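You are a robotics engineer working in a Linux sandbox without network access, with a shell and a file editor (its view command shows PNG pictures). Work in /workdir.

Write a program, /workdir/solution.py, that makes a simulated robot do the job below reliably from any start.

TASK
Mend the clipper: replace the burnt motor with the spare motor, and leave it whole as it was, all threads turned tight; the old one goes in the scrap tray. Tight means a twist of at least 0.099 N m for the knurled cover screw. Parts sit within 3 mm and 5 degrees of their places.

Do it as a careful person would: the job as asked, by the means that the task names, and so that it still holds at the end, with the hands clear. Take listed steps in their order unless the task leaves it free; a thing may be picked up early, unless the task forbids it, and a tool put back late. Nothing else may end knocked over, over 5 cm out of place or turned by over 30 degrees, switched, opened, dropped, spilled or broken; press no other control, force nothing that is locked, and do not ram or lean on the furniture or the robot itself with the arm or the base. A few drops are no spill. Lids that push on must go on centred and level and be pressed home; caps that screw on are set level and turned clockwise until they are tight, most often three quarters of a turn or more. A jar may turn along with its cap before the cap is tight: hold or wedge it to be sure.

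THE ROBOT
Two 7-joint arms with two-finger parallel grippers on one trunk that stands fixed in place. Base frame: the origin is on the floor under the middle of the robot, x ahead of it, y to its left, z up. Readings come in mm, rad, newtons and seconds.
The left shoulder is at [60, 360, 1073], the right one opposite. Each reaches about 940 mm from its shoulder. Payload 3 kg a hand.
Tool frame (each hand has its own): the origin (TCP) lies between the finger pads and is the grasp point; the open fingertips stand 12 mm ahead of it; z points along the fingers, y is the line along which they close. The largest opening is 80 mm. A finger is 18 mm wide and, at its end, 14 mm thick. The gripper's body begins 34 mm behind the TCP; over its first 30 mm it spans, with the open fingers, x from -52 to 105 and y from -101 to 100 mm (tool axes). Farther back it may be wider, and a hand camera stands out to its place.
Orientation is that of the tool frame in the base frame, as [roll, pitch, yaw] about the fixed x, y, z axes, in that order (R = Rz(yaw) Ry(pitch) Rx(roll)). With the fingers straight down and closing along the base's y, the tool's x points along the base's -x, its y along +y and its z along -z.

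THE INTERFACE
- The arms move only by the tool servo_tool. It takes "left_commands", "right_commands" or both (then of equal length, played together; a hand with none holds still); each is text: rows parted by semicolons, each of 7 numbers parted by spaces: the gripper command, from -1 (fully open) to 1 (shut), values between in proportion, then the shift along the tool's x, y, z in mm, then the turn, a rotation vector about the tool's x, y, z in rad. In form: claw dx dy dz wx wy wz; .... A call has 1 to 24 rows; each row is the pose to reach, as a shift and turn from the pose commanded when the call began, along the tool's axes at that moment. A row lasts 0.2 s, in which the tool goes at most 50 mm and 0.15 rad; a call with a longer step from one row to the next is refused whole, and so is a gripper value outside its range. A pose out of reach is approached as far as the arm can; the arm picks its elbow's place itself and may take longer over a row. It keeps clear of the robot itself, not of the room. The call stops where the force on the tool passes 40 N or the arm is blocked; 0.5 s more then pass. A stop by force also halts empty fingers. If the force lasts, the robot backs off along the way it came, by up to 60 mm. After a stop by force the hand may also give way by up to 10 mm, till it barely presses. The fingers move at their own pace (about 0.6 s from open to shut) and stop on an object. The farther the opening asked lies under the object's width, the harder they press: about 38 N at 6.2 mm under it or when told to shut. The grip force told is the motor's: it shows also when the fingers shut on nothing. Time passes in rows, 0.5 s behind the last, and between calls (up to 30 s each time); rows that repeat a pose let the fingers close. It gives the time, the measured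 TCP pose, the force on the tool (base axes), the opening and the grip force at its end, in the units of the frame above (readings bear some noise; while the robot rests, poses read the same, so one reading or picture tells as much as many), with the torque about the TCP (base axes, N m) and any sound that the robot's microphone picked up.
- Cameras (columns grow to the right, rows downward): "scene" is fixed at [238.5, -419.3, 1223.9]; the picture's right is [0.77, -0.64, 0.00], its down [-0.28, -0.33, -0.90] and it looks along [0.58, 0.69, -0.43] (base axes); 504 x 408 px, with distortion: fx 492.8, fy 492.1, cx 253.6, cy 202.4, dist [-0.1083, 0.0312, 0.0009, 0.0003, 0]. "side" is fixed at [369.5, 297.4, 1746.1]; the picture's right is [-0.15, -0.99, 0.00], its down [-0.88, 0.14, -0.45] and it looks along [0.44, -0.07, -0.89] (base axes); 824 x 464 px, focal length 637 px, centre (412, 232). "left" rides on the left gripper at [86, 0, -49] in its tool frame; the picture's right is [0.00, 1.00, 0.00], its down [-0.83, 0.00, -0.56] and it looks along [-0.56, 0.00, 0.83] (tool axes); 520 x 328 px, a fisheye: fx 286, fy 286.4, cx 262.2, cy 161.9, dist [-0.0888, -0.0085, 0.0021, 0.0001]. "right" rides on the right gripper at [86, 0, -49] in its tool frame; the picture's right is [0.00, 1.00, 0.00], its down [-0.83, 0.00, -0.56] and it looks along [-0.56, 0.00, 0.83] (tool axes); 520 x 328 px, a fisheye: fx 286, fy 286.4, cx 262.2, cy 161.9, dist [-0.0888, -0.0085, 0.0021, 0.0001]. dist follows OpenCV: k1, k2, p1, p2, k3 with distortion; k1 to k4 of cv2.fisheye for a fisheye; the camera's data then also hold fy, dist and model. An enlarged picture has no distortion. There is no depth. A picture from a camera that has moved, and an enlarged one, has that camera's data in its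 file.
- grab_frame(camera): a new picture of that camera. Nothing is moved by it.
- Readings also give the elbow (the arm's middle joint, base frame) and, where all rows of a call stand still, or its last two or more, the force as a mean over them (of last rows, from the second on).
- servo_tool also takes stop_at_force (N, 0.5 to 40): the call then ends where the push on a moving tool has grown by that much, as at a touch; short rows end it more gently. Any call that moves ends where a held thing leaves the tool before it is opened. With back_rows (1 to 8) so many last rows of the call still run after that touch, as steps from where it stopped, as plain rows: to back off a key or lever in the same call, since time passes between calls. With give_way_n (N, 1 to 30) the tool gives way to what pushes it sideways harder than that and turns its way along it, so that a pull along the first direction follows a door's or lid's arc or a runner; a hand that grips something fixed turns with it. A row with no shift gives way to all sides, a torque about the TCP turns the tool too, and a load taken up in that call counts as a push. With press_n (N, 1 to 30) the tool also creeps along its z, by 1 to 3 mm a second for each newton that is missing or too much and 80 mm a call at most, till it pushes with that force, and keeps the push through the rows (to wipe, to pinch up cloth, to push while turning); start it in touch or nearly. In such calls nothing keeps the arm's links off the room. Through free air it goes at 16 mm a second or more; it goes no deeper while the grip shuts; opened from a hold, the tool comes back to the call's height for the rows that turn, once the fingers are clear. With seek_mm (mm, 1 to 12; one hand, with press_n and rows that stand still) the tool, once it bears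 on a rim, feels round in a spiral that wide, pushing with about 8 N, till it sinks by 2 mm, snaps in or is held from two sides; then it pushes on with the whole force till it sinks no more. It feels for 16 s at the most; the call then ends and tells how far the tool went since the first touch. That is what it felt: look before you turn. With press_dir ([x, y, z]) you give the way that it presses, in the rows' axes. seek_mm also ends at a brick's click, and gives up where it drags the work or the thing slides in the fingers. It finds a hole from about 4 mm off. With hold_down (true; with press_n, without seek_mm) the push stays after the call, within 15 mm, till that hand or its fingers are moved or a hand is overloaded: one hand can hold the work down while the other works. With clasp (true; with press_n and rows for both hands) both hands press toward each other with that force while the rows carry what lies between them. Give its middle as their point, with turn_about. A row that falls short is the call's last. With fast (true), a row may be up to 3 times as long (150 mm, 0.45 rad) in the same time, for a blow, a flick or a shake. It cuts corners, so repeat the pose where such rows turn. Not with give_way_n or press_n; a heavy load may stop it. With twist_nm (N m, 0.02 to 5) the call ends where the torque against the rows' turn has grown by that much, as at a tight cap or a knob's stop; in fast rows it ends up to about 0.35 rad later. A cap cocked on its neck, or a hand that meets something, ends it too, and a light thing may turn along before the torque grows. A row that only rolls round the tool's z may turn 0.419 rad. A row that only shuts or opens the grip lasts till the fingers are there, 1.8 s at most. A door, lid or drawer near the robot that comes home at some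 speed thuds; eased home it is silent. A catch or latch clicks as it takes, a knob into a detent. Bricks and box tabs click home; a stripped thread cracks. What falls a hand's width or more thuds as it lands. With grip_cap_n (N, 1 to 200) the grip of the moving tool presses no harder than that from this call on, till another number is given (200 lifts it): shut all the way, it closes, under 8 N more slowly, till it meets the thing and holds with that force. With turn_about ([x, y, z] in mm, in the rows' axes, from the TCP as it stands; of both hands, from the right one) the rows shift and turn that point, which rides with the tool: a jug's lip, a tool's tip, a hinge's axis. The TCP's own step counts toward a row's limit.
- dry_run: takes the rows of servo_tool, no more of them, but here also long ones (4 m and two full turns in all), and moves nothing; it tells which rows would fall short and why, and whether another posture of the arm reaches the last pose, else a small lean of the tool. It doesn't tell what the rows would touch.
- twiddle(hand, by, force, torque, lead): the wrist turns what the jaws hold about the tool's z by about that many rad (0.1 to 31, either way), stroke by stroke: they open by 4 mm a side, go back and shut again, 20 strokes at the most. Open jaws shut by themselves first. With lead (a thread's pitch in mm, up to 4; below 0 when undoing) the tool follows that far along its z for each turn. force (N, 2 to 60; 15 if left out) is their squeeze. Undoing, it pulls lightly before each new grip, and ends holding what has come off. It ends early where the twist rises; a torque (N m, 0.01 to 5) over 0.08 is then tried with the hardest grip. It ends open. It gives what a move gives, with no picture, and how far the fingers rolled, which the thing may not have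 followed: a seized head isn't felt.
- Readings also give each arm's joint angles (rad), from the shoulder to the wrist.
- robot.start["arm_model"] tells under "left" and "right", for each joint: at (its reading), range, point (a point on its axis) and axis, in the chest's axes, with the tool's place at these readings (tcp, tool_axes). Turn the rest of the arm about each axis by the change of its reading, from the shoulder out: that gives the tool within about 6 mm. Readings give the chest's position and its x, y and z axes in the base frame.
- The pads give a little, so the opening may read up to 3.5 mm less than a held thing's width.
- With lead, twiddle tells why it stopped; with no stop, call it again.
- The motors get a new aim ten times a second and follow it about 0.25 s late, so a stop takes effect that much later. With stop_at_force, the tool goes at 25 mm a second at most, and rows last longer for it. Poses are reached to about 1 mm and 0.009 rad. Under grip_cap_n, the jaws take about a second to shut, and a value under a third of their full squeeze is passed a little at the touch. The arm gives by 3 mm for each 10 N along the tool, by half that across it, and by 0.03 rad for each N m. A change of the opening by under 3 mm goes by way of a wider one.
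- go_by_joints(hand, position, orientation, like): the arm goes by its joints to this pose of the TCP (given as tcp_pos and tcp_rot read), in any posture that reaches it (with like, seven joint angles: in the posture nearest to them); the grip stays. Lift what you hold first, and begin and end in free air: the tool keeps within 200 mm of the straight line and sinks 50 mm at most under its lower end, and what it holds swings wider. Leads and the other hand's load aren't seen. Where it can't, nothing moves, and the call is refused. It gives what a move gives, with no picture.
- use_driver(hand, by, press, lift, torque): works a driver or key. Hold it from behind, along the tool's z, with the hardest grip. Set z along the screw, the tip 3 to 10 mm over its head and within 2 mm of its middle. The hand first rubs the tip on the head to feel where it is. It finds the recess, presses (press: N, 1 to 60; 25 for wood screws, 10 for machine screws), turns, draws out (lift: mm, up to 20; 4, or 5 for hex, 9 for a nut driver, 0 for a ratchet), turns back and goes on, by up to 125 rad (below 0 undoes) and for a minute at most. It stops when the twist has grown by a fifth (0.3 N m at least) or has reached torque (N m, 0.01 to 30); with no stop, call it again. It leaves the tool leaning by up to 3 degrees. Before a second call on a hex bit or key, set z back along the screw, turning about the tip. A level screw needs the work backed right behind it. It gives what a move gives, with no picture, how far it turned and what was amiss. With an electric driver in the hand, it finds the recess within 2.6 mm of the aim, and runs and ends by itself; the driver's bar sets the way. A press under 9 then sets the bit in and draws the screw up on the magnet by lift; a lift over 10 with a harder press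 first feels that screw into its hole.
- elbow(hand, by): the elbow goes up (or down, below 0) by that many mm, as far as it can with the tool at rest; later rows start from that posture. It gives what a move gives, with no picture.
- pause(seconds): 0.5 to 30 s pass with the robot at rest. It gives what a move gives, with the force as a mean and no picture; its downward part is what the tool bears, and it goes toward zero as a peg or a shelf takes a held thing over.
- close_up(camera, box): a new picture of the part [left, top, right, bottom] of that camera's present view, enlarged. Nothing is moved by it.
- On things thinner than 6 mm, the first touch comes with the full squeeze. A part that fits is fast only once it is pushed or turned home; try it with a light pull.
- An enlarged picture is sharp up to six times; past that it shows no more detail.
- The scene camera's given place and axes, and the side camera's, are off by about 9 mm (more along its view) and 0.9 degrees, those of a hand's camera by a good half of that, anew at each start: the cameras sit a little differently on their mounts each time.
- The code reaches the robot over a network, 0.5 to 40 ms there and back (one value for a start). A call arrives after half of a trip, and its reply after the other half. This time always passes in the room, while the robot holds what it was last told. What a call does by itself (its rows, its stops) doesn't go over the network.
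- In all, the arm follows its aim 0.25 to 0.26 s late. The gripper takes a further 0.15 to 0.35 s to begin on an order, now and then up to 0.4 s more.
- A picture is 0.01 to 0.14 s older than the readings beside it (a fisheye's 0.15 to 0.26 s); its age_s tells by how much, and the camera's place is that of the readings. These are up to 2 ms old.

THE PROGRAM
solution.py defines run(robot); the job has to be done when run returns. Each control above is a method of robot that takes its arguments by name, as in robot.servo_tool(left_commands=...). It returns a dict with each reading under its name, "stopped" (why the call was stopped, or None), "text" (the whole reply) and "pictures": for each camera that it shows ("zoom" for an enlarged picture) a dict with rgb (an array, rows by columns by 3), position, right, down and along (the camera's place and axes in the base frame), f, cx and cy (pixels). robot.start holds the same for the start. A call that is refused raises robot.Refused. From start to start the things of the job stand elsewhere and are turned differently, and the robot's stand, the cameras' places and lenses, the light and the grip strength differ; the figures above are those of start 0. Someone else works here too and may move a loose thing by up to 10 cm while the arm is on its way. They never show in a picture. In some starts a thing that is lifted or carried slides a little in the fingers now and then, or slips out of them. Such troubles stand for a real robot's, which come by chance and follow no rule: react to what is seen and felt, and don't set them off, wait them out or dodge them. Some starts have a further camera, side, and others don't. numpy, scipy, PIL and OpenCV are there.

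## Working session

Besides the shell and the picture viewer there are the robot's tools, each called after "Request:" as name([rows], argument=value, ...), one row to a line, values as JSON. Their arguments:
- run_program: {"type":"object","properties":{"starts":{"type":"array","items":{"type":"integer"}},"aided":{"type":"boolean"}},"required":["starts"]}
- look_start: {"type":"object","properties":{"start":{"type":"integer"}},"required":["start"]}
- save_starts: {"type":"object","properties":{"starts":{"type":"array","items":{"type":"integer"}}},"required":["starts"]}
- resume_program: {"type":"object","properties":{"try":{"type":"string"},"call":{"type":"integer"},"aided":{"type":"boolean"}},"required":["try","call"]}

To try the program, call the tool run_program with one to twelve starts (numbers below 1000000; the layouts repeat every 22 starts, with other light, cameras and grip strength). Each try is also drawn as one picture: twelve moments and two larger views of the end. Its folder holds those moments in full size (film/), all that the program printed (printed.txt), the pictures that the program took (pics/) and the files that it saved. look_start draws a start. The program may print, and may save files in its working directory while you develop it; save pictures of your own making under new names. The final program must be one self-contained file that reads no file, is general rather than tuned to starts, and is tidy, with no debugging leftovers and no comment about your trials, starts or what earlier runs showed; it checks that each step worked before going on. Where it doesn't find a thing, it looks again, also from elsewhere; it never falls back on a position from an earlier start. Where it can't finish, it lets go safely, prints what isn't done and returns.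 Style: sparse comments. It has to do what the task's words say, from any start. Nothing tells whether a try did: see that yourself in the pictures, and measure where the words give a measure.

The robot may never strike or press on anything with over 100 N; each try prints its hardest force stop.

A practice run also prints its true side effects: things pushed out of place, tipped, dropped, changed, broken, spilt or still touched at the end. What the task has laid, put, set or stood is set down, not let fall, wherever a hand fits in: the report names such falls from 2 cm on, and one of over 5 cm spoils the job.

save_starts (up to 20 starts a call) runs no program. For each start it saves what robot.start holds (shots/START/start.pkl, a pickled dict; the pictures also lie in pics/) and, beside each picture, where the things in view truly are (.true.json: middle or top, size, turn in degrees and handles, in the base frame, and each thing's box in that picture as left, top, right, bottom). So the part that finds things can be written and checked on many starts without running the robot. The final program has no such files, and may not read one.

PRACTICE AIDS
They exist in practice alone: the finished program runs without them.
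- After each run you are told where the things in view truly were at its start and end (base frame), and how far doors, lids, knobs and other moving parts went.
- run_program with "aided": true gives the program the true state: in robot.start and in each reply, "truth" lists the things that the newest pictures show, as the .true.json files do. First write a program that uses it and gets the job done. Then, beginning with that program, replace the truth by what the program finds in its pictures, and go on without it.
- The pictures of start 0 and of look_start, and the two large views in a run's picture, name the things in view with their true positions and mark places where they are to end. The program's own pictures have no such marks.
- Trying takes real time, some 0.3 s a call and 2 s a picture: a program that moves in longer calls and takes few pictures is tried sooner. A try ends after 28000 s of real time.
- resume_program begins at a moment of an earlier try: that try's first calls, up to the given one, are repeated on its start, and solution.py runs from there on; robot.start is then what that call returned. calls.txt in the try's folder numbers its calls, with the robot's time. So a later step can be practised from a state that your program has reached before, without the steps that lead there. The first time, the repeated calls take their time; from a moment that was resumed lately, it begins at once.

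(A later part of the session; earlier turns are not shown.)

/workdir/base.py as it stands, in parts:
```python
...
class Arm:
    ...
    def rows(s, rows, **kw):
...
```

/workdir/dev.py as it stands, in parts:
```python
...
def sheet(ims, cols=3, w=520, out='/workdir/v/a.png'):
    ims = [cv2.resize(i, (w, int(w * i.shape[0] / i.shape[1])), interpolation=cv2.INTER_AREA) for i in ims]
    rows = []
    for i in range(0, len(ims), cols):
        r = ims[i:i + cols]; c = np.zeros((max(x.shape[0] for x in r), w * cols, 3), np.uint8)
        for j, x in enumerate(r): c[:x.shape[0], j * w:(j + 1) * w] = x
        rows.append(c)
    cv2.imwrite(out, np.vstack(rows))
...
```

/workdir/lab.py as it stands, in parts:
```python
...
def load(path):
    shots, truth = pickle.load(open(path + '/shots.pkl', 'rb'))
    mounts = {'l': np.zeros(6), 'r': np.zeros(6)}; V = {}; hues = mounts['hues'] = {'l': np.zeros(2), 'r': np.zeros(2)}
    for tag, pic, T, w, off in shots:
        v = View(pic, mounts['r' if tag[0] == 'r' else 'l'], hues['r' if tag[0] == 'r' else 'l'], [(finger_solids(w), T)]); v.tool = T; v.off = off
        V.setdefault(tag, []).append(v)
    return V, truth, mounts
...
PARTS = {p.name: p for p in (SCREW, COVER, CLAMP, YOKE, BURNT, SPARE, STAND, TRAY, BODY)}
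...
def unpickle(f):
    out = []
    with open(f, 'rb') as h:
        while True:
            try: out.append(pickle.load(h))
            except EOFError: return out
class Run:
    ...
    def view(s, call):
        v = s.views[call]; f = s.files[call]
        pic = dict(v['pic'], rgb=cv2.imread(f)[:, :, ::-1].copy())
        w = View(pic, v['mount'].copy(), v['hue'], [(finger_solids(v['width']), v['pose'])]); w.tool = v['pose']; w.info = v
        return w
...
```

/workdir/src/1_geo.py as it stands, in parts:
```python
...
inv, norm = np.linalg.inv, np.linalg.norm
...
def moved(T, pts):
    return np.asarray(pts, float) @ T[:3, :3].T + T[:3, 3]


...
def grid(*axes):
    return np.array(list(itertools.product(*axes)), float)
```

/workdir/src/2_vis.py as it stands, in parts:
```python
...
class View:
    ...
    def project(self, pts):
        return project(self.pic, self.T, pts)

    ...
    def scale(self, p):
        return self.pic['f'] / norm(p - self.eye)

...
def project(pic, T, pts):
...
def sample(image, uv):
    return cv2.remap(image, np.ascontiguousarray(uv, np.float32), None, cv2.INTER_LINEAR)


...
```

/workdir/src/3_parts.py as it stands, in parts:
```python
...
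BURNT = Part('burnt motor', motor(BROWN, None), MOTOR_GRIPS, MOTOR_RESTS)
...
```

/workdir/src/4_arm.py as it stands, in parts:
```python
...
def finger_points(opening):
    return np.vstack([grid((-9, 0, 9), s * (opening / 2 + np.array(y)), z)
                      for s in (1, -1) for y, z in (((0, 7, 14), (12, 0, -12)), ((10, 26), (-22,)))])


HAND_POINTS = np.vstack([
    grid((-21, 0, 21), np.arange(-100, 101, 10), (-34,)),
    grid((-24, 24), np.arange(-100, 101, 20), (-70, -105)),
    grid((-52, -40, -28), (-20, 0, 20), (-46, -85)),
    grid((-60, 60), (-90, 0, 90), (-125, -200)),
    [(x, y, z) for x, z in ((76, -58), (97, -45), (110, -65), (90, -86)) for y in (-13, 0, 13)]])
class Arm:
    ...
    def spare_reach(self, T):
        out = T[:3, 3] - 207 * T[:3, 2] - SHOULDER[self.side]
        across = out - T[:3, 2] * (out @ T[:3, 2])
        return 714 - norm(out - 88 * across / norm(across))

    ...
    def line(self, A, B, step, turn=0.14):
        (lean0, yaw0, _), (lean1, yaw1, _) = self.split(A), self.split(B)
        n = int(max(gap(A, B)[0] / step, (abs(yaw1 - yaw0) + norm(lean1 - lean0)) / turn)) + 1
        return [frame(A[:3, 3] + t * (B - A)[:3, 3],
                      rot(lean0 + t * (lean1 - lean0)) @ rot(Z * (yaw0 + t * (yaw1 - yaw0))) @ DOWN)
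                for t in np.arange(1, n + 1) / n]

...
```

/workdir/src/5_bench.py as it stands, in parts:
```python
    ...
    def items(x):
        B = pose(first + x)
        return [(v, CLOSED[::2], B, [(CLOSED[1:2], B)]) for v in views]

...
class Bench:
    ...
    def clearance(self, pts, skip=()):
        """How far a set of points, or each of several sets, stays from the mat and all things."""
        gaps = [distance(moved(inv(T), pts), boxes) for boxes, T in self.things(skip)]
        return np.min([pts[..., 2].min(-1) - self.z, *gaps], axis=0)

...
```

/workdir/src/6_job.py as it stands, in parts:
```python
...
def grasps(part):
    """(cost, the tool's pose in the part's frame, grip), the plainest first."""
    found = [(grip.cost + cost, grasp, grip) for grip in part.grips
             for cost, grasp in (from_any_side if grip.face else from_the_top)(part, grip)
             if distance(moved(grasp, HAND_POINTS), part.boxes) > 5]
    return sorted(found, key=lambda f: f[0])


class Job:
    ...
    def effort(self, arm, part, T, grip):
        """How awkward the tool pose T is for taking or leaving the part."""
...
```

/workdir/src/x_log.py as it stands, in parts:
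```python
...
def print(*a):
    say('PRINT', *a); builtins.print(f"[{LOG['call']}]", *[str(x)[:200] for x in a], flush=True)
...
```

```bash
cd /workdir; cat > /tmp/t12.py <<'E'
from lab import *
def texture(view,T,z):
    uv=view.project(moved(T,grid(np.arange(-9,14,0.3),np.arange(-6,6,0.3),(z,)).reshape(77,-1,3)))
    im=sample(view.log.mean(2),uv)
    return np.std(cv2.GaussianBlur(im,(0,0),0.8)-cv2.GaussianBlur(im,(0,0),3.5)), im
ims=[]; rows=[]
for run,s in [(30,k) for k in (3,5,11,15,14,10,12,1)]+[(29,k) for k in (0,6,8,16,17,19)]:
    R=Run(run,s); n=0
    for m in R.matches:
        if m['part']!='spare motor' or m['who'] not in('identify','tumbled','recheck') or m['score']<0.6 or not m['truth']: continue
        T=m['T']; tt=m['truth']['tilt']
        if abs(tt-90)<25: continue
        for c in m['calls']:
            v=R.view(c); d=v.eye-T[:3,3]; cos=d@T[:3,2]/norm(d)
            if cos<0.3: continue
            t,im=texture(v,T,20); rows.append((tt>90,t,run,s,c,cos,im,v.scale(T[:3,3])))
for up in (False,True):
    r=sorted((x for x in rows if x[0]==up),key=lambda x:x[1]*(-1 if up else 1))
    print('down' if up else 'up',len(r),[f'{x[1]:.3f}({x[3]},{x[5]:.1f})' for x in r[:14]], np.median([x[1] for x in r]))
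    ims+=[cv2.cvtColor(np.clip(np.exp(x[6])-12,0,255).astype(np.uint8),cv2.COLOR_GRAY2BGR) for x in (r[:14]+r[:14])[:14]]
sheet(ims,14,80)
E
./py /tmp/t12.py
```

```text
up 93 ['0.027(8,0.5)', '0.036(8,0.5)', '0.063(15,0.6)', '0.070(15,0.6)', '0.078(19,0.5)', '0.083(15,0.7)', '0.086(14,0.7)', '0.087(5,0.6)', '0.088(17,0.8)', '0.096(17,0.8)', '0.097(15,0.8)', '0.098(16,0.8)', '0.100(12,0.9)', '0.101(5,0.6)'] 0.13584338
down 10 ['0.009(5,0.9)', '0.007(3,0.8)', '0.005(5,0.8)', '0.005(11,1.0)', '0.005(3,0.8)', '0.004(11,0.8)', '0.004(11,0.7)', '0.003(11,0.6)', '0.003(5,0.8)', '0.002(3,0.4)'] 0.0044991774
```

View /workdir/v/a.png

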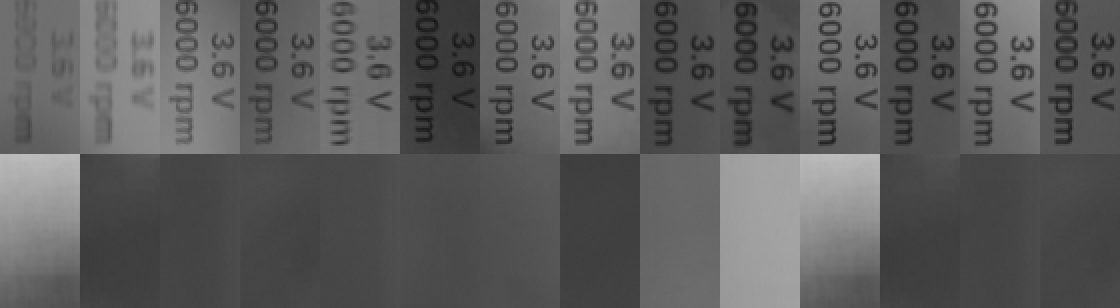

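```bash
cd /workdir; cat > /tmp/t9.py <<'E'
from lab import *
import types
R=Run(30,18); z,P,card,mat=pickle.load(open(R.dir+'/bench.pkl','rb'))
robot=types.SimpleNamespace(start=pickle.load(open('/workdir/shots/0/start.pkl','rb')))
j=Job(robot); b=j.bench; b.z,b.card,b.mat=z,card,mat
F=unpickle(R.dir+'/finds.pkl')[-1]; b.poses={PARTS[k]:T for k,T in F['poses'].items()}; b.poses[BURNT]=R.matches[-1]['T']
(box,),C=card[0]; print(moved(C,[[0,box[0][1],0],[0,box[1][1],0]]))
for cost,g,grip in grasps(BURNT)[:1]+[x for x in grasps(BURNT) if x[2].axis is X][:2]+[x for x in grasps(BURNT) if x[1][2,3]>20.9][:2]:
    T=b.poses[BURNT]@g; print(cost,T[:3,3],j.effort(j.left,BURNT,T,grip),j.left.spare_reach(T),b.clearance(moved(T,finger_points(grip.width+grip.play)),[BURNT]),b.clearance(moved(T,HAND_POINTS),[BURNT]))
print(len(grasps(BURNT)))
E
./py /tmp/t9.py; for s in 18 9 14 11 1; do echo "-- $s"; ./lg 030 $s | grep -B7 "slipped from" | grep -E "plan|holds|left the|load|recheck" | cut -c1-150; done; ./lg 030 9 286 353 150 | grep -vE "identify|touch"
```

```text
[[805.26 193.65 742.08]
 [798.2  664.37 742.08]]
0.0 [798.08 126.08 757.08] inf 19.14754408142869 -3.0 5.000000000000114
24.0 [804.02 132.85 757.08] inf 15.537140265213566 -3.0 -21.686735532618968
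24.0 [804.02 132.85 757.08] inf 15.537140265213566 -3.0 -21.686735532618968
10.0 [798.08 126.08 763.08] inf 20.062756297971646 -6.0 11.000000000000114
10.0 [798.08 126.08 763.08] inf 20.062756297971646 -6.0 -14.157602368913558
8356
-- 18
[253 486] see recheck burnt motor 0.83 at [744.44 96.41 766.3] yaw -90.7 tilt 20.3 true [744.0, 96.0, 766.0] -91.0 tilt 21 pic 253
[257 491] holds w 25.3 grip 50.2 at [742.6 105.7 778.7]
[259 494] ! left [742.7 105.5 787.1] w 0.0 the held thing left the tool; the commanded pose is now the measured one 
[260 495] load -0.15
-- 9
[209 383] see recheck burnt motor 0.82 at [789.31 95.67 763.87] yaw -89.5 tilt 0.0 true [789.0, 96.0, 764.0] -89.0 tilt 0 pic 209
[218 392] holds w 25.8 grip 38.8 at [788.9 104.7 775.1]
[221 396] load 0.61
[305 574] plan burnt motor 4: left grasp [0. 0. 15.] lean 0 yaw -90 goal [695.03 -41. 741.87] -90 spare 42 hand 25
[308 578] see recheck burnt motor 0.82 at [693.66 -49.95 751.87] yaw -90.3 tilt 0.0 true [694.0, -50.0, 752.0] -90.0 tilt 0 pic 308
[312 584] holds w 25.5 grip 38.6 at [694.2 -40.2 756.9]
[314 587] ! left [744.3 21.9 805.2] w 0.1 the held thing left the tool; the commanded pose is now the measured one 
[327 617] see recheck burnt motor 0.83 at [652.77 -38.23 751.87] yaw -101.4 tilt 0.0 true [653.0, -38.0, 752.0] -101.0 tilt 180 pic 327
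[334 624] holds w 25.6 grip 39.4 at [655. -29.6 756.8]
[336 628] ! left [756. 40.1 808.6] w 0.3 the held thing left the tool; the commanded pose is now the measured one 
-- 14
[347 691] plan spare motor none
[347 691] plan spare motor 21: right grasp [0. 0. 17.] lean 10 yaw 90 goal [589.97 4. 742.18] -90 spare 165 hand 23
[351 708] see recheck spare motor 0.75 at [789.39 -56.16 752.18] yaw -117.7 tilt 0.0 true [790.0, -56.0, 752.0] -118.0 tilt 0 pic 351
[355 714] holds w 25.6 grip 45.1 at [794. -48.1 759.6]
[385 779] see recheck spare motor 0.75 at [588.98 -5.51 752.18] yaw -89.8 tilt 0.0 true [589.0, -5.0, 752.0] -90.0 tilt 0 pic 385
[385 779] plan spare motor 9: left grasp [0. 0. 19.] lean 0 yaw -90 goal [689.57 104.74 756.18] -90 spare 116 hand 23
[389 788] see recheck spare motor 0.80 at [589.25 -5.21 752.18] yaw -89.7 tilt 0.0 true [589.0, -5.0, 752.0] -90.0 tilt 0 pic 389
[396 797] holds w 25.2 grip 44.5 at [589.5 4.2 760.5]
-- 11
[458 1015] see recheck spare motor 0.73 at [643.36 -12.34 769.99] yaw -15.4 tilt 48.2 true [643.0, -13.0, 770.0] -16.0 tilt 132 pic 458
[466 1024] holds w 24.8 grip 50.9 at [629.3 -7.9 770.7]
[469 1033] ! left [605.3 10.8 810.7] w 0.0 the held thing left the tool; the commanded pose is now the measured one 
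-- 1
[406 933] see recheck burnt motor 0.84 at [695.79 39.35 770.05] yaw -179.3 tilt 90.0 true [696.0, 39.0, 770.0] 11.0 tilt 90 pic 406
[411 940] holds w 25.9 grip 45.3 at [701.4 39.3 763.2]
[413 946] ! left [693.8 39.2 804.2] w 0.0 the held thing left the tool; the commanded pose is now the measured one 
[286 515] see tumbled burnt motor 0.83 at [783.34 96.88 768.97] yaw -102.6 tilt 10.7 true [783.0, 97.0, 769.0] -103.0 tilt 11 pic 286
[286 515] FOUND [783.34 96.88 768.97] -103 11 true [783.0, 97.0, 769.0] -103.0 tilt 11
[286 515] plan burnt motor 18: left grasp [0. 0. 21.] lean 0 yaw -90 goal [695.03 -41. 741.87] -90 spare 43 hand 28
[286 515] pick left burnt motor
[290 552] see recheck burnt motor 0.75 at [783.64 96.9 768.97] yaw -102.7 tilt 10.7 true [783.0, 97.0, 769.0] -103.0 tilt 11 pic 290
[294 558] holds w 25.4 grip 39.0 at [787.8 107.5 778.6]
[297 562] load 0.73
[298 563] put burnt motor between tcp [695.03 -40.49 763.33]
[305 574] see recheck burnt motor 0.83 at [693.82 -49.49 751.87] yaw -90.3 tilt 0.0 true [694.0, -50.0, 752.0] -90.0 tilt 0 pic 305
[305 574] plan burnt motor 4: left grasp [0. 0. 15.] lean 0 yaw -90 goal [695.03 -41. 741.87] -90 spare 42 hand 25
[305 574] pick left burnt motor
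[308 578] see recheck burnt motor 0.82 at [693.66 -49.95 751.87] yaw -90.3 tilt 0.0 true [694.0, -50.0, 752.0] -90.0 tilt 0 pic 308
[312 584] holds w 25.5 grip 38.6 at [694.2 -40.2 756.9]
[314 587] ! left [744.3 21.9 805.2] w 0.1 the held thing left the tool; the commanded pose is now the measured one 
[315 588] hunt burnt motor
[324 602] PRINT drop burnt motor: it slipped from the fingers
[324 602] plan burnt motor 5: left grasp [0. 0. 15.] lean 0 yaw -90 goal [695.03 -41. 741.87] -90 spare 42 hand 25
[324 602] pick left burnt motor
[327 617] see recheck burnt motor 0.83 at [652.77 -38.23 751.87] yaw -101.4 tilt 0.0 true [653.0, -38.0, 752.0] -101.0 tilt 180 pic 327
[334 624] holds w 25.6 grip 39.4 at [655. -29.6 756.8]
[336 628] ! left [756. 40.1 808.6] w 0.3 the held thing left the tool; the commanded pose is now the measured one 
[337 630] hunt burnt motor
[353 667] see tumbled burnt motor 0.78 at [684.71 28.37 755.41] yaw -110.4 tilt 40.8 true [685.0, 28.0, 755.0] -110.0 tilt 41 pic 353
[353 667] PRINT drop burnt motor: it slipped from the fingers
[353 667] plan burnt motor 49: left grasp [9. 1.33 17.7] lean 30 yaw -180 goal [695.03 -41. 741.87] -90 spare 100 hand 17
[353 667] plan burnt motor 49: left grasp [9. 1.33 17.7] lean 30 yaw -180 goal [695.03 -41. 741.87] -90 spare 100 hand 17
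[353 667] pick left burnt motor
```

```bash
cd /workdir; cat > /tmp/t13.py <<'E'
from lab import *
R=Run(30,13); S=[x for x in unpickle(R.dir+'/spots.pkl') if x['part']=='spare motor'][0]; B=S['poses']['clipper']
ims=[]
for c,z in ((S['calls'][1],13),(S['calls'][0],13)):
    v=R.view(c); xs,ys=np.arange(-125,125,0.2),np.arange(-42,42,0.2)
    im=sample(np.clip(255*(v.rgb[:,:,::-1]/255.)**0.6,0,255).astype(np.uint8),v.project(moved(B,grid(ys,xs,(z,))[:,[1,0,2]].reshape(len(ys),len(xs),3))))
    for x in range(-120,121,20): cv2.putText(im,str(x),(int((x+125)*5)-10,12),0,0.4,(0,255,255),1); cv2.line(im,(int((x+125)*5),15),(int((x+125)*5),25),(0,255,255),1)
    for y in range(-40,41,10): cv2.putText(im,str(y),(2,int((y+42)*5)+4),0,0.4,(0,255,255),1)
    ims.append(im); print(moved(inv(B),v.eye))
sheet(ims,1,1250)
E
./py /tmp/t13.py
```

```text
[-69.46   4.3  248.67]
[  -4.14 -123.69  222.69]
```

View /workdir/v/a.png

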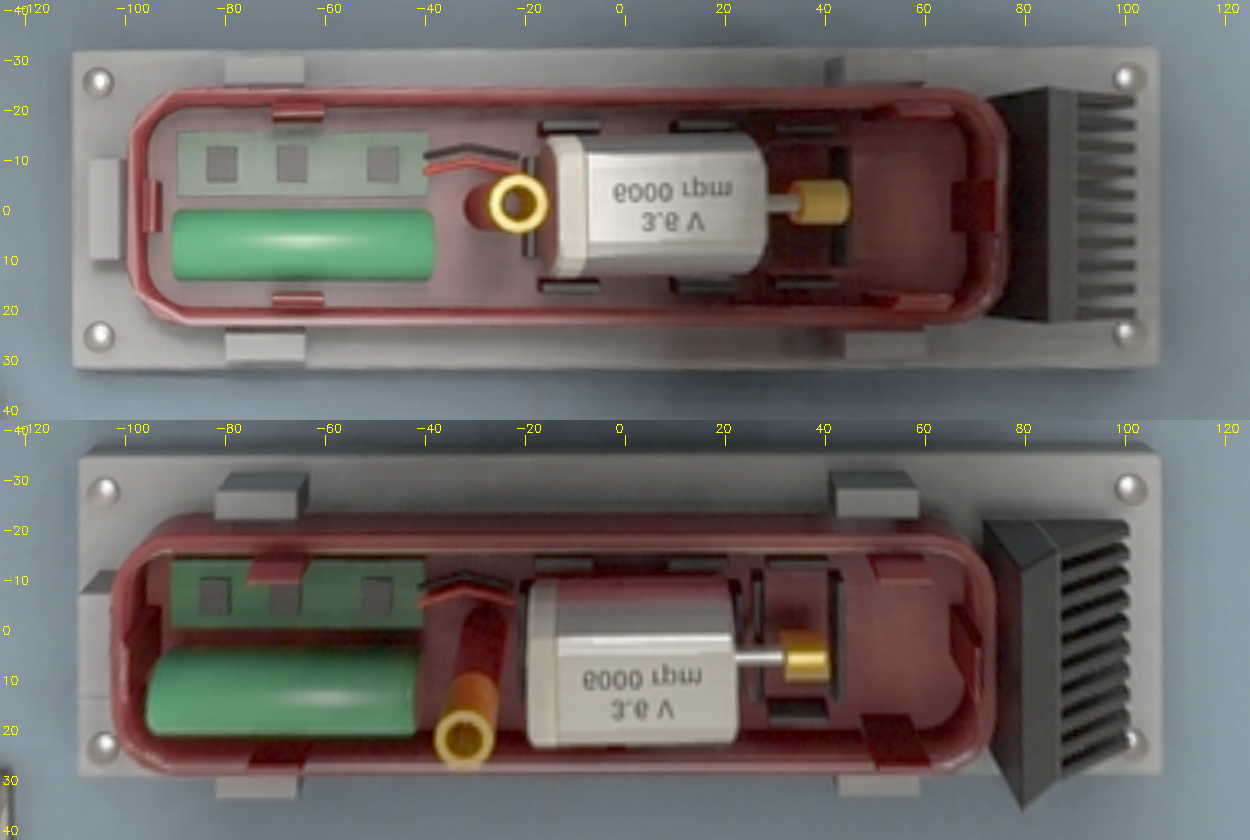

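```bash
cd /workdir && ls && wc -l src/*
```

```text
__pycache__
base.py
build.sh
dev.py
lab.py
lg
mock.py
mont.py
old
pics
py
runs
shots
solution.py
src
start0
v
vis.py
   84 src/1_geo.py
  245 src/2_vis.py
  112 src/3_parts.py
  162 src/4_arm.py
  244 src/5_bench.py
  616 src/6_job.py
   33 src/x_drop.py
   42 src/x_gather.py
   20 src/x_grip.py
   13 src/x_hand.py
  100 src/x_log.py
    3 src/x_quick.py
   24 src/x_seek.py
 1698 total
```

```bash
cd /workdir && cat src/1_geo.py src/2_vis.py
```

```text
"""Replaces the burnt motor of a hair clipper. Units: mm, rad, N, N m."""
import functools
import itertools
from dataclasses import dataclass

import cv2
import numpy as np
from scipy.ndimage import uniform_filter
from scipy.optimize import least_squares
from scipy.spatial import ConvexHull
from scipy.spatial.transform import Rotation

X, Y, Z = np.eye(3)
DOWN = np.diag([-1., 1., -1.])
DEG = np.pi / 180
inv, norm = np.linalg.inv, np.linalg.norm


class Setback(Exception):
    """A step did not work and may be tried afresh."""


class Misfit(Setback):
    """A part does not go into its place as it is held."""


class Stuck(Exception):
    """The job cannot be finished."""


# Poses

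def rot(v):
    return Rotation.from_rotvec(v).as_matrix()


def rotvec(R):
    return Rotation.from_matrix(R[:3, :3]).as_rotvec()


def frame(p=(0, 0, 0), R=np.eye(3)):
    T = np.eye(4)
    T[:3, 3], T[:3, :3] = p, R
    return T


def flat(x, y, z, yaw=0.0):
    return frame((x, y, z), rot(Z * yaw))


def moved(T, pts):
    return np.asarray(pts, float) @ T[:3, :3].T + T[:3, 3]


def shifted(T, d):
    return frame(d) @ T


def nudged(T, x, about=(0, 0, 0)):
    """T shifted by x[:3] and turned by x[3:] fiftieths of a rad about one of its own points."""
    c = moved(T, about)
    return frame(c + x[:3], rot(np.asarray(x[3:]) / 50)) @ shifted(T, -c)


def heading(T):
    return np.arctan2(T[1, 0], T[0, 0])


def tilt(T):
    return np.arccos(np.clip(T[2, 2], -1, 1))


def wrap(a):
    return (a + np.pi) % (2 * np.pi) - np.pi


def gap(A, B):
    return norm(A[:3, 3] - B[:3, 3]), norm(rotvec(A[:3, :3].T @ B[:3, :3]))


def grid(*axes):
    return np.array(list(itertools.product(*axes)), float)


# Shapes

def turned(profile, n=24):
    """Points of a body of revolution about z; the profile lists (radius, z)."""
    a = np.arange(n) * 2 * np.pi / n
    return np.vstack([np.c_[r * np.cos(a), r * np.sin(a), np.full(n, z)] for r, z in profile])


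def rounded(hx, hy, r, levels, n=6):
    """Points of a box with round upright corners; levels lists (inset, z)."""
    pts = []
    for k, (sx, sy) in enumerate(((1, 1), (-1, 1), (-1, -1), (1, -1))):
        for a in (k + np.arange(n + 1) / n) * np.pi / 2:
            pts += [(sx * (hx - r) + (r - d) * np.cos(a), sy * (hy - r) + (r - d) * np.sin(a), z) for d, z in levels]
    return np.array(pts)


class Solid:
    """A convex piece with points along its edges. With weight 0 it only hides other pieces."""

    def __init__(self, pts, colour=None, weight=1.0, step=1.5):
        hull = ConvexHull(pts)
        self.pts, self.colour = pts[hull.vertices], colour
        self.lo, self.hi = pts.min(0), pts.max(0)
        self.inner = (self.lo + self.hi) / 2 + grid(*[(-0.25, 0, 0.25)] * 3) * (self.hi - self.lo)
        self.planes = np.unique(hull.equations.round(5), axis=0)
        rows = []
        for i, (tri, near) in enumerate(zip(hull.simplices, hull.neighbors)):
            for k, j in enumerate(near):
                n1, n2 = hull.equations[i, :3], hull.equations[j, :3]
                if i < j and n1 @ n2 < 0.99999 and weight:
                    a, b = pts[np.delete(tri, k)]
                    size = norm(b - a)
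                    n = max(1, round(size / step))
                    rows += [[*(a + (b - a) * (m + 0.5) / n), *((b - a) / size), *n1, *n2, weight * size / n / step]
                             for m in range(n)]
        self.edges = np.array(rows).reshape(-1, 13)

    def hides(self, pts, eye):
        normals, offsets = self.planes[:, :3], self.planes[:, 3:]
        d0 = normals @ pts.T + offsets
        slope = normals @ eye[:, None] + offsets - d0 + 1e-9
        t, entering = -d0 / slope, slope < 0
        depth = np.where(entering, 1, t).min(0, initial=1) - np.where(entering, t, 0).max(0, initial=0)
        return depth * norm(eye - pts, axis=1) > 0.4


def unhidden(pts, eye, others):
    seen = np.ones(len(pts), bool)
    for solids, pose in others:
        ends = (np.vstack([pts, eye]) - pose[:3, 3]) @ pose[:3, :3]
        lo, hi = ends.min(0), ends.max(0)
        for solid in solids:
            if (lo < solid.hi).all() and (hi > solid.lo).all():
                seen &= ~solid.hides(ends[:-1], ends[-1])
    return seen


def visible_edges(solids, T, eye, others):
    """Points, tangents and weights of the outline and creases seen from eye, in the model's frame."""
    e = moved(inv(T), eye)
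    out = []
    for s in solids:
        E = s.edges
        f1, f2 = (((e - E[:, :3]) * E[:, k:k + 3]).sum(1) > 0 for k in (6, 9))
        crease = f1 & f2 & ((E[:, 6:9] * E[:, 9:12]).sum(1) < 0.8)
        E = np.c_[E[:, :6], E[:, 12] * np.where(crease, 0.4, 1)][(f1 != f2) | crease]
        out.append(E[unhidden(E[:, :3], e, [([o for o in solids if o is not s], np.eye(4))])])
    E = np.vstack(out)
    E = E[unhidden(moved(T, E[:, :3]), eye, others)]
    return E[:, :3], E[:, 3:6], E[:, 6]


# Pictures

@functools.lru_cache
def correction(*mount):
    return frame(mount[:3], rot(np.array(mount[3:]) / 100))


class View:
    """A picture with its camera. A camera's views share mount, which corrects its given place,
    and mat_hue, from which colours are reckoned."""

    def __init__(self, pic, mount, mat_hue=(0, 0), hidden_by=()):
        self.pic, self.mount, self.mat_hue, self.hidden_by = pic, mount, mat_hue, list(hidden_by)
        self.rgb = np.asarray(pic['rgb'])
        self.given = frame(pic['position'], np.array([pic['right'], pic['down'], pic['along']], float).T)
        self.log = np.log(self.rgb.astype(np.float32) + 12)
        self.hue = cv2.GaussianBlur(self.log[..., ::2] - self.log[..., 1:2], (0, 0), 1)
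        self.cache = {}

    @property
    def T(self):
        return self.given @ correction(*self.mount)

    @property
    def eye(self):
        return self.T[:3, 3]

    def project(self, pts):
        return project(self.pic, self.T, pts)

    def inside(self, uv, margin=2):
        h, w = self.rgb.shape[:2]
        return ((uv > margin) & (uv < [w - 1 - margin, h - 1 - margin])).all(-1)

    def scale(self, p):
        return self.pic['f'] / norm(p - self.eye)

    def likeness(self, colour):
        if colour not in self.cache:
            off = norm(self.hue - self.mat_hue - colour[:2], axis=2) / colour[2]
            self.cache[colour] = np.exp(-0.5 * off ** 2).astype(np.float32)
        return self.cache[colour]

    def tint(self, solids, T, others=(), shifts=np.zeros((1, 3))):
        """A factor up to 1 for how well the colours agree with the model, at each shift."""
        total, area = np.zeros(len(shifts)), 1e-9
        for solid in solids:
            pts = moved(T, solid.inner)
            pts = pts[unhidden(pts, self.eye, [*others, *self.hidden_by]) & self.inside(self.project(pts))]
            if solid.colour and len(pts):
                size = np.prod(np.sort(solid.hi - solid.lo)[1:])
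                total += size * sample(self.likeness(solid.colour), self.project(pts + shifts[:, None])).mean(1)
                area += size
        return 0.35 + 0.65 * np.minimum(total / area / 0.5, 1)

    def slopes(self, blur):
        if blur not in self.cache:
            im = cv2.GaussianBlur(self.log, (0, 0), blur)
            grey = im.mean(2, keepdims=True)
            im = np.dstack([grey, 1.5 * (im[..., :1] - im[..., 2:]), 1.5 * (im[..., 1:2] - grey)])
            self.cache[blur] = [cv2.Sobel(im, cv2.CV_32F, *d, ksize=3, scale=blur * 2.5 / 8) for d in ((1, 0), (0, 1))]
        return self.cache[blur]

    def strength(self, uv, normal, blur=1.3):
        """How plainly an edge with that normal shows at each pixel, 0 to 1."""
        gx, gy = (sample(g, uv) for g in self.slopes(blur))
        nx, ny = normal[..., :1], normal[..., 1:]
        across, along = ((gx * nx + gy * ny) ** 2).sum(-1), ((gy * nx - gx * ny) ** 2).sum(-1)
        e = np.sqrt(np.maximum(across - 2 * along, 0))
        return e / (e + 0.15)

    def contour(self, solids, T, others=()):
        P, t, w = visible_edges(solids, T, self.eye, [*others, *self.hidden_by])
        uv = self.project(moved(T, P))
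        d = self.project(moved(T, P + t)) - uv
        size = norm(d, axis=1) + 1e-9
        keep = self.inside(uv, 4)
        w = w * np.minimum(size / self.scale(T[:3, 3]), 1)
        return P[keep], uv[keep], (np.c_[-d[:, 1], d[:, 0]] / size[:, None])[keep], w[keep]

    def agreement(self, solids, T, others, shifts, step):
        """How well edges and colours bear out the model at each of the shifts, which lie step apart."""
        P, _, normal, w = self.contour(solids, T, others)
        if len(P) < 8:
            return np.zeros(len(shifts))
        k = slice(None, None, len(P) // 150 + 1)
        blur = max(1.3, round(1.2 * step * self.scale(T[:3, 3])) / 2)
        e = self.strength(self.project(moved(T, P[k]) + shifts[:, None]), normal[None, k], blur)
        return e @ w[k] / w[k].sum() * self.tint(solids, T, others, shifts)


def project(pic, T, pts):
    P = (np.asarray(pts, float) - T[:3, 3]) @ T[:3, :3]
    x = P[..., :2] / np.maximum(P[..., 2:], 1e-3)
    if pic.get('model') == 'fisheye':
        r = np.maximum(norm(x, axis=-1, keepdims=True), 1e-9)
        t = np.arctan(r)
        x = x * t * np.polyval([*pic['dist'][3::-1], 1], t * t) / r
    return x * [pic['f'], pic.get('fy', pic['f'])] + [pic['cx'] - 0.5, pic['cy'] - 0.5]


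def sample(image, uv):
    return cv2.remap(image, np.ascontiguousarray(uv, np.float32), None, cv2.INTER_LINEAR)


def search(views, solids, poses, span, step, others=(), slides=(X, Y)):
    """Slides each pose along some axes. Returns (score, best pose) for each, the best first."""
    shifts, found = grid(*[np.arange(-span, span + step / 2, step)] * len(slides)) @ np.array(slides), []
    for T in poses:
        score = np.mean([view.agreement(solids, T, others, shifts, step) for view in views], axis=0)
        found.append((score.max(), shifted(T, shifts[score.argmax()])))
    return sorted(found, key=lambda f: -f[0])


def match(views, solids, poses, span, step, others=(), slides=(X, Y), turns=(Z,), keep=3, about=(0, 0, 0)):
    """The best (score, pose) of a model that may slide along some axes and turn about others."""
    best, n = (0.0, poses[0]), len(slides)
    for _, T in search(views, solids, poses, span, step, others, slides)[:keep]:
        def pose(x, T=T):
            return nudged(T, [*(x[:n] @ np.array(slides)), *(x[n:] @ np.reshape(turns, (-1, 3)))], about)

        x, score = fit(lambda x: [(view, solids, pose(x), others) for view in views], [4] * n + [6] * len(turns),
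                       (0.7 * step, 1, 0.6, 0.35, 0.25))
        score *= np.mean([view.tint(solids, pose(x), others) for view in views])
        if score > best[0]:
            best = (score, pose(x))
    return best


def fit(items, prior, reach=(2.0, 1.2, 0.7, 0.4, 0.25)):
    """Pulls model edges onto picture edges. items(x) lists (view, solids, pose, others) for parameters x,
    whose spreads prior gives. Returns x and the share of the edges that the pictures bear out."""
    n = len(prior)
    x, stiff, score = np.zeros(n), 1 / np.square(np.asarray(prior, float)), 0.0
    for sigma in reach:
        found = []
        for view, solids, T, others in items(x):
            P, uv, normal, w = view.contour(solids, T, others)
            px = view.scale(T[:3, 3])
            s = np.linspace(-3, 3, 37) * max(sigma * px, 1.5)
            e = np.zeros((0, len(s)))
            if len(P):
                e = view.strength(uv[:, None] + normal[:, None] * s[:, None], normal[:, None])
            found.append((P, uv, normal / px, w, np.broadcast_to(s / px, e.shape), e))

        def offsets(x):
            return np.concatenate([((v.project(moved(T, P)) - uv) * normal).sum(1)
                                   for (v, _, T, _), (P, uv, normal, *_) in zip(items(x), found)])

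        w, s, e = (np.concatenate([f[k] for f in found]) for k in (3, 4, 5))
        if len(w) < 8:
            return x, 0.0
        J = np.array([offsets(x + d * 0.05) for d in np.eye(n)]).T / 0.05
        before, after = np.roll(e, 1, 1), np.roll(e, -1, 1)
        peak = (e >= before) & (e > after)
        peak[:, [0, -1]] = False
        between = 0.5 * (before - after) / np.minimum(before + after - 2 * e, -1e-6)
        s = s + (s[:, 1:2] - s[:, :1]) * np.clip(between, -0.5, 0.5)
        dx = np.zeros(n)
        for _ in range(6):
            like = peak * e ** 2 * np.exp(-0.5 * ((s - (J @ dx)[:, None]) / sigma) ** 2)
            total = like.sum(1) + 1e-9
            trust = w * total / (total + 0.1) / max(sigma, 0.5) ** 2
            dx = np.linalg.solve(J.T @ (J * trust[:, None]) + np.diag(stiff),
                                 J.T @ (trust * (like * s).sum(1) / total) - stiff * x)
        x = x + dx
        support = peak * np.minimum(e / 0.45, 1) * np.exp(-0.5 * ((s - (J @ dx)[:, None]) / 0.45) ** 2)
        score = float(w @ support.max(1) / w.sum())
    items(x)
    return x, score
```

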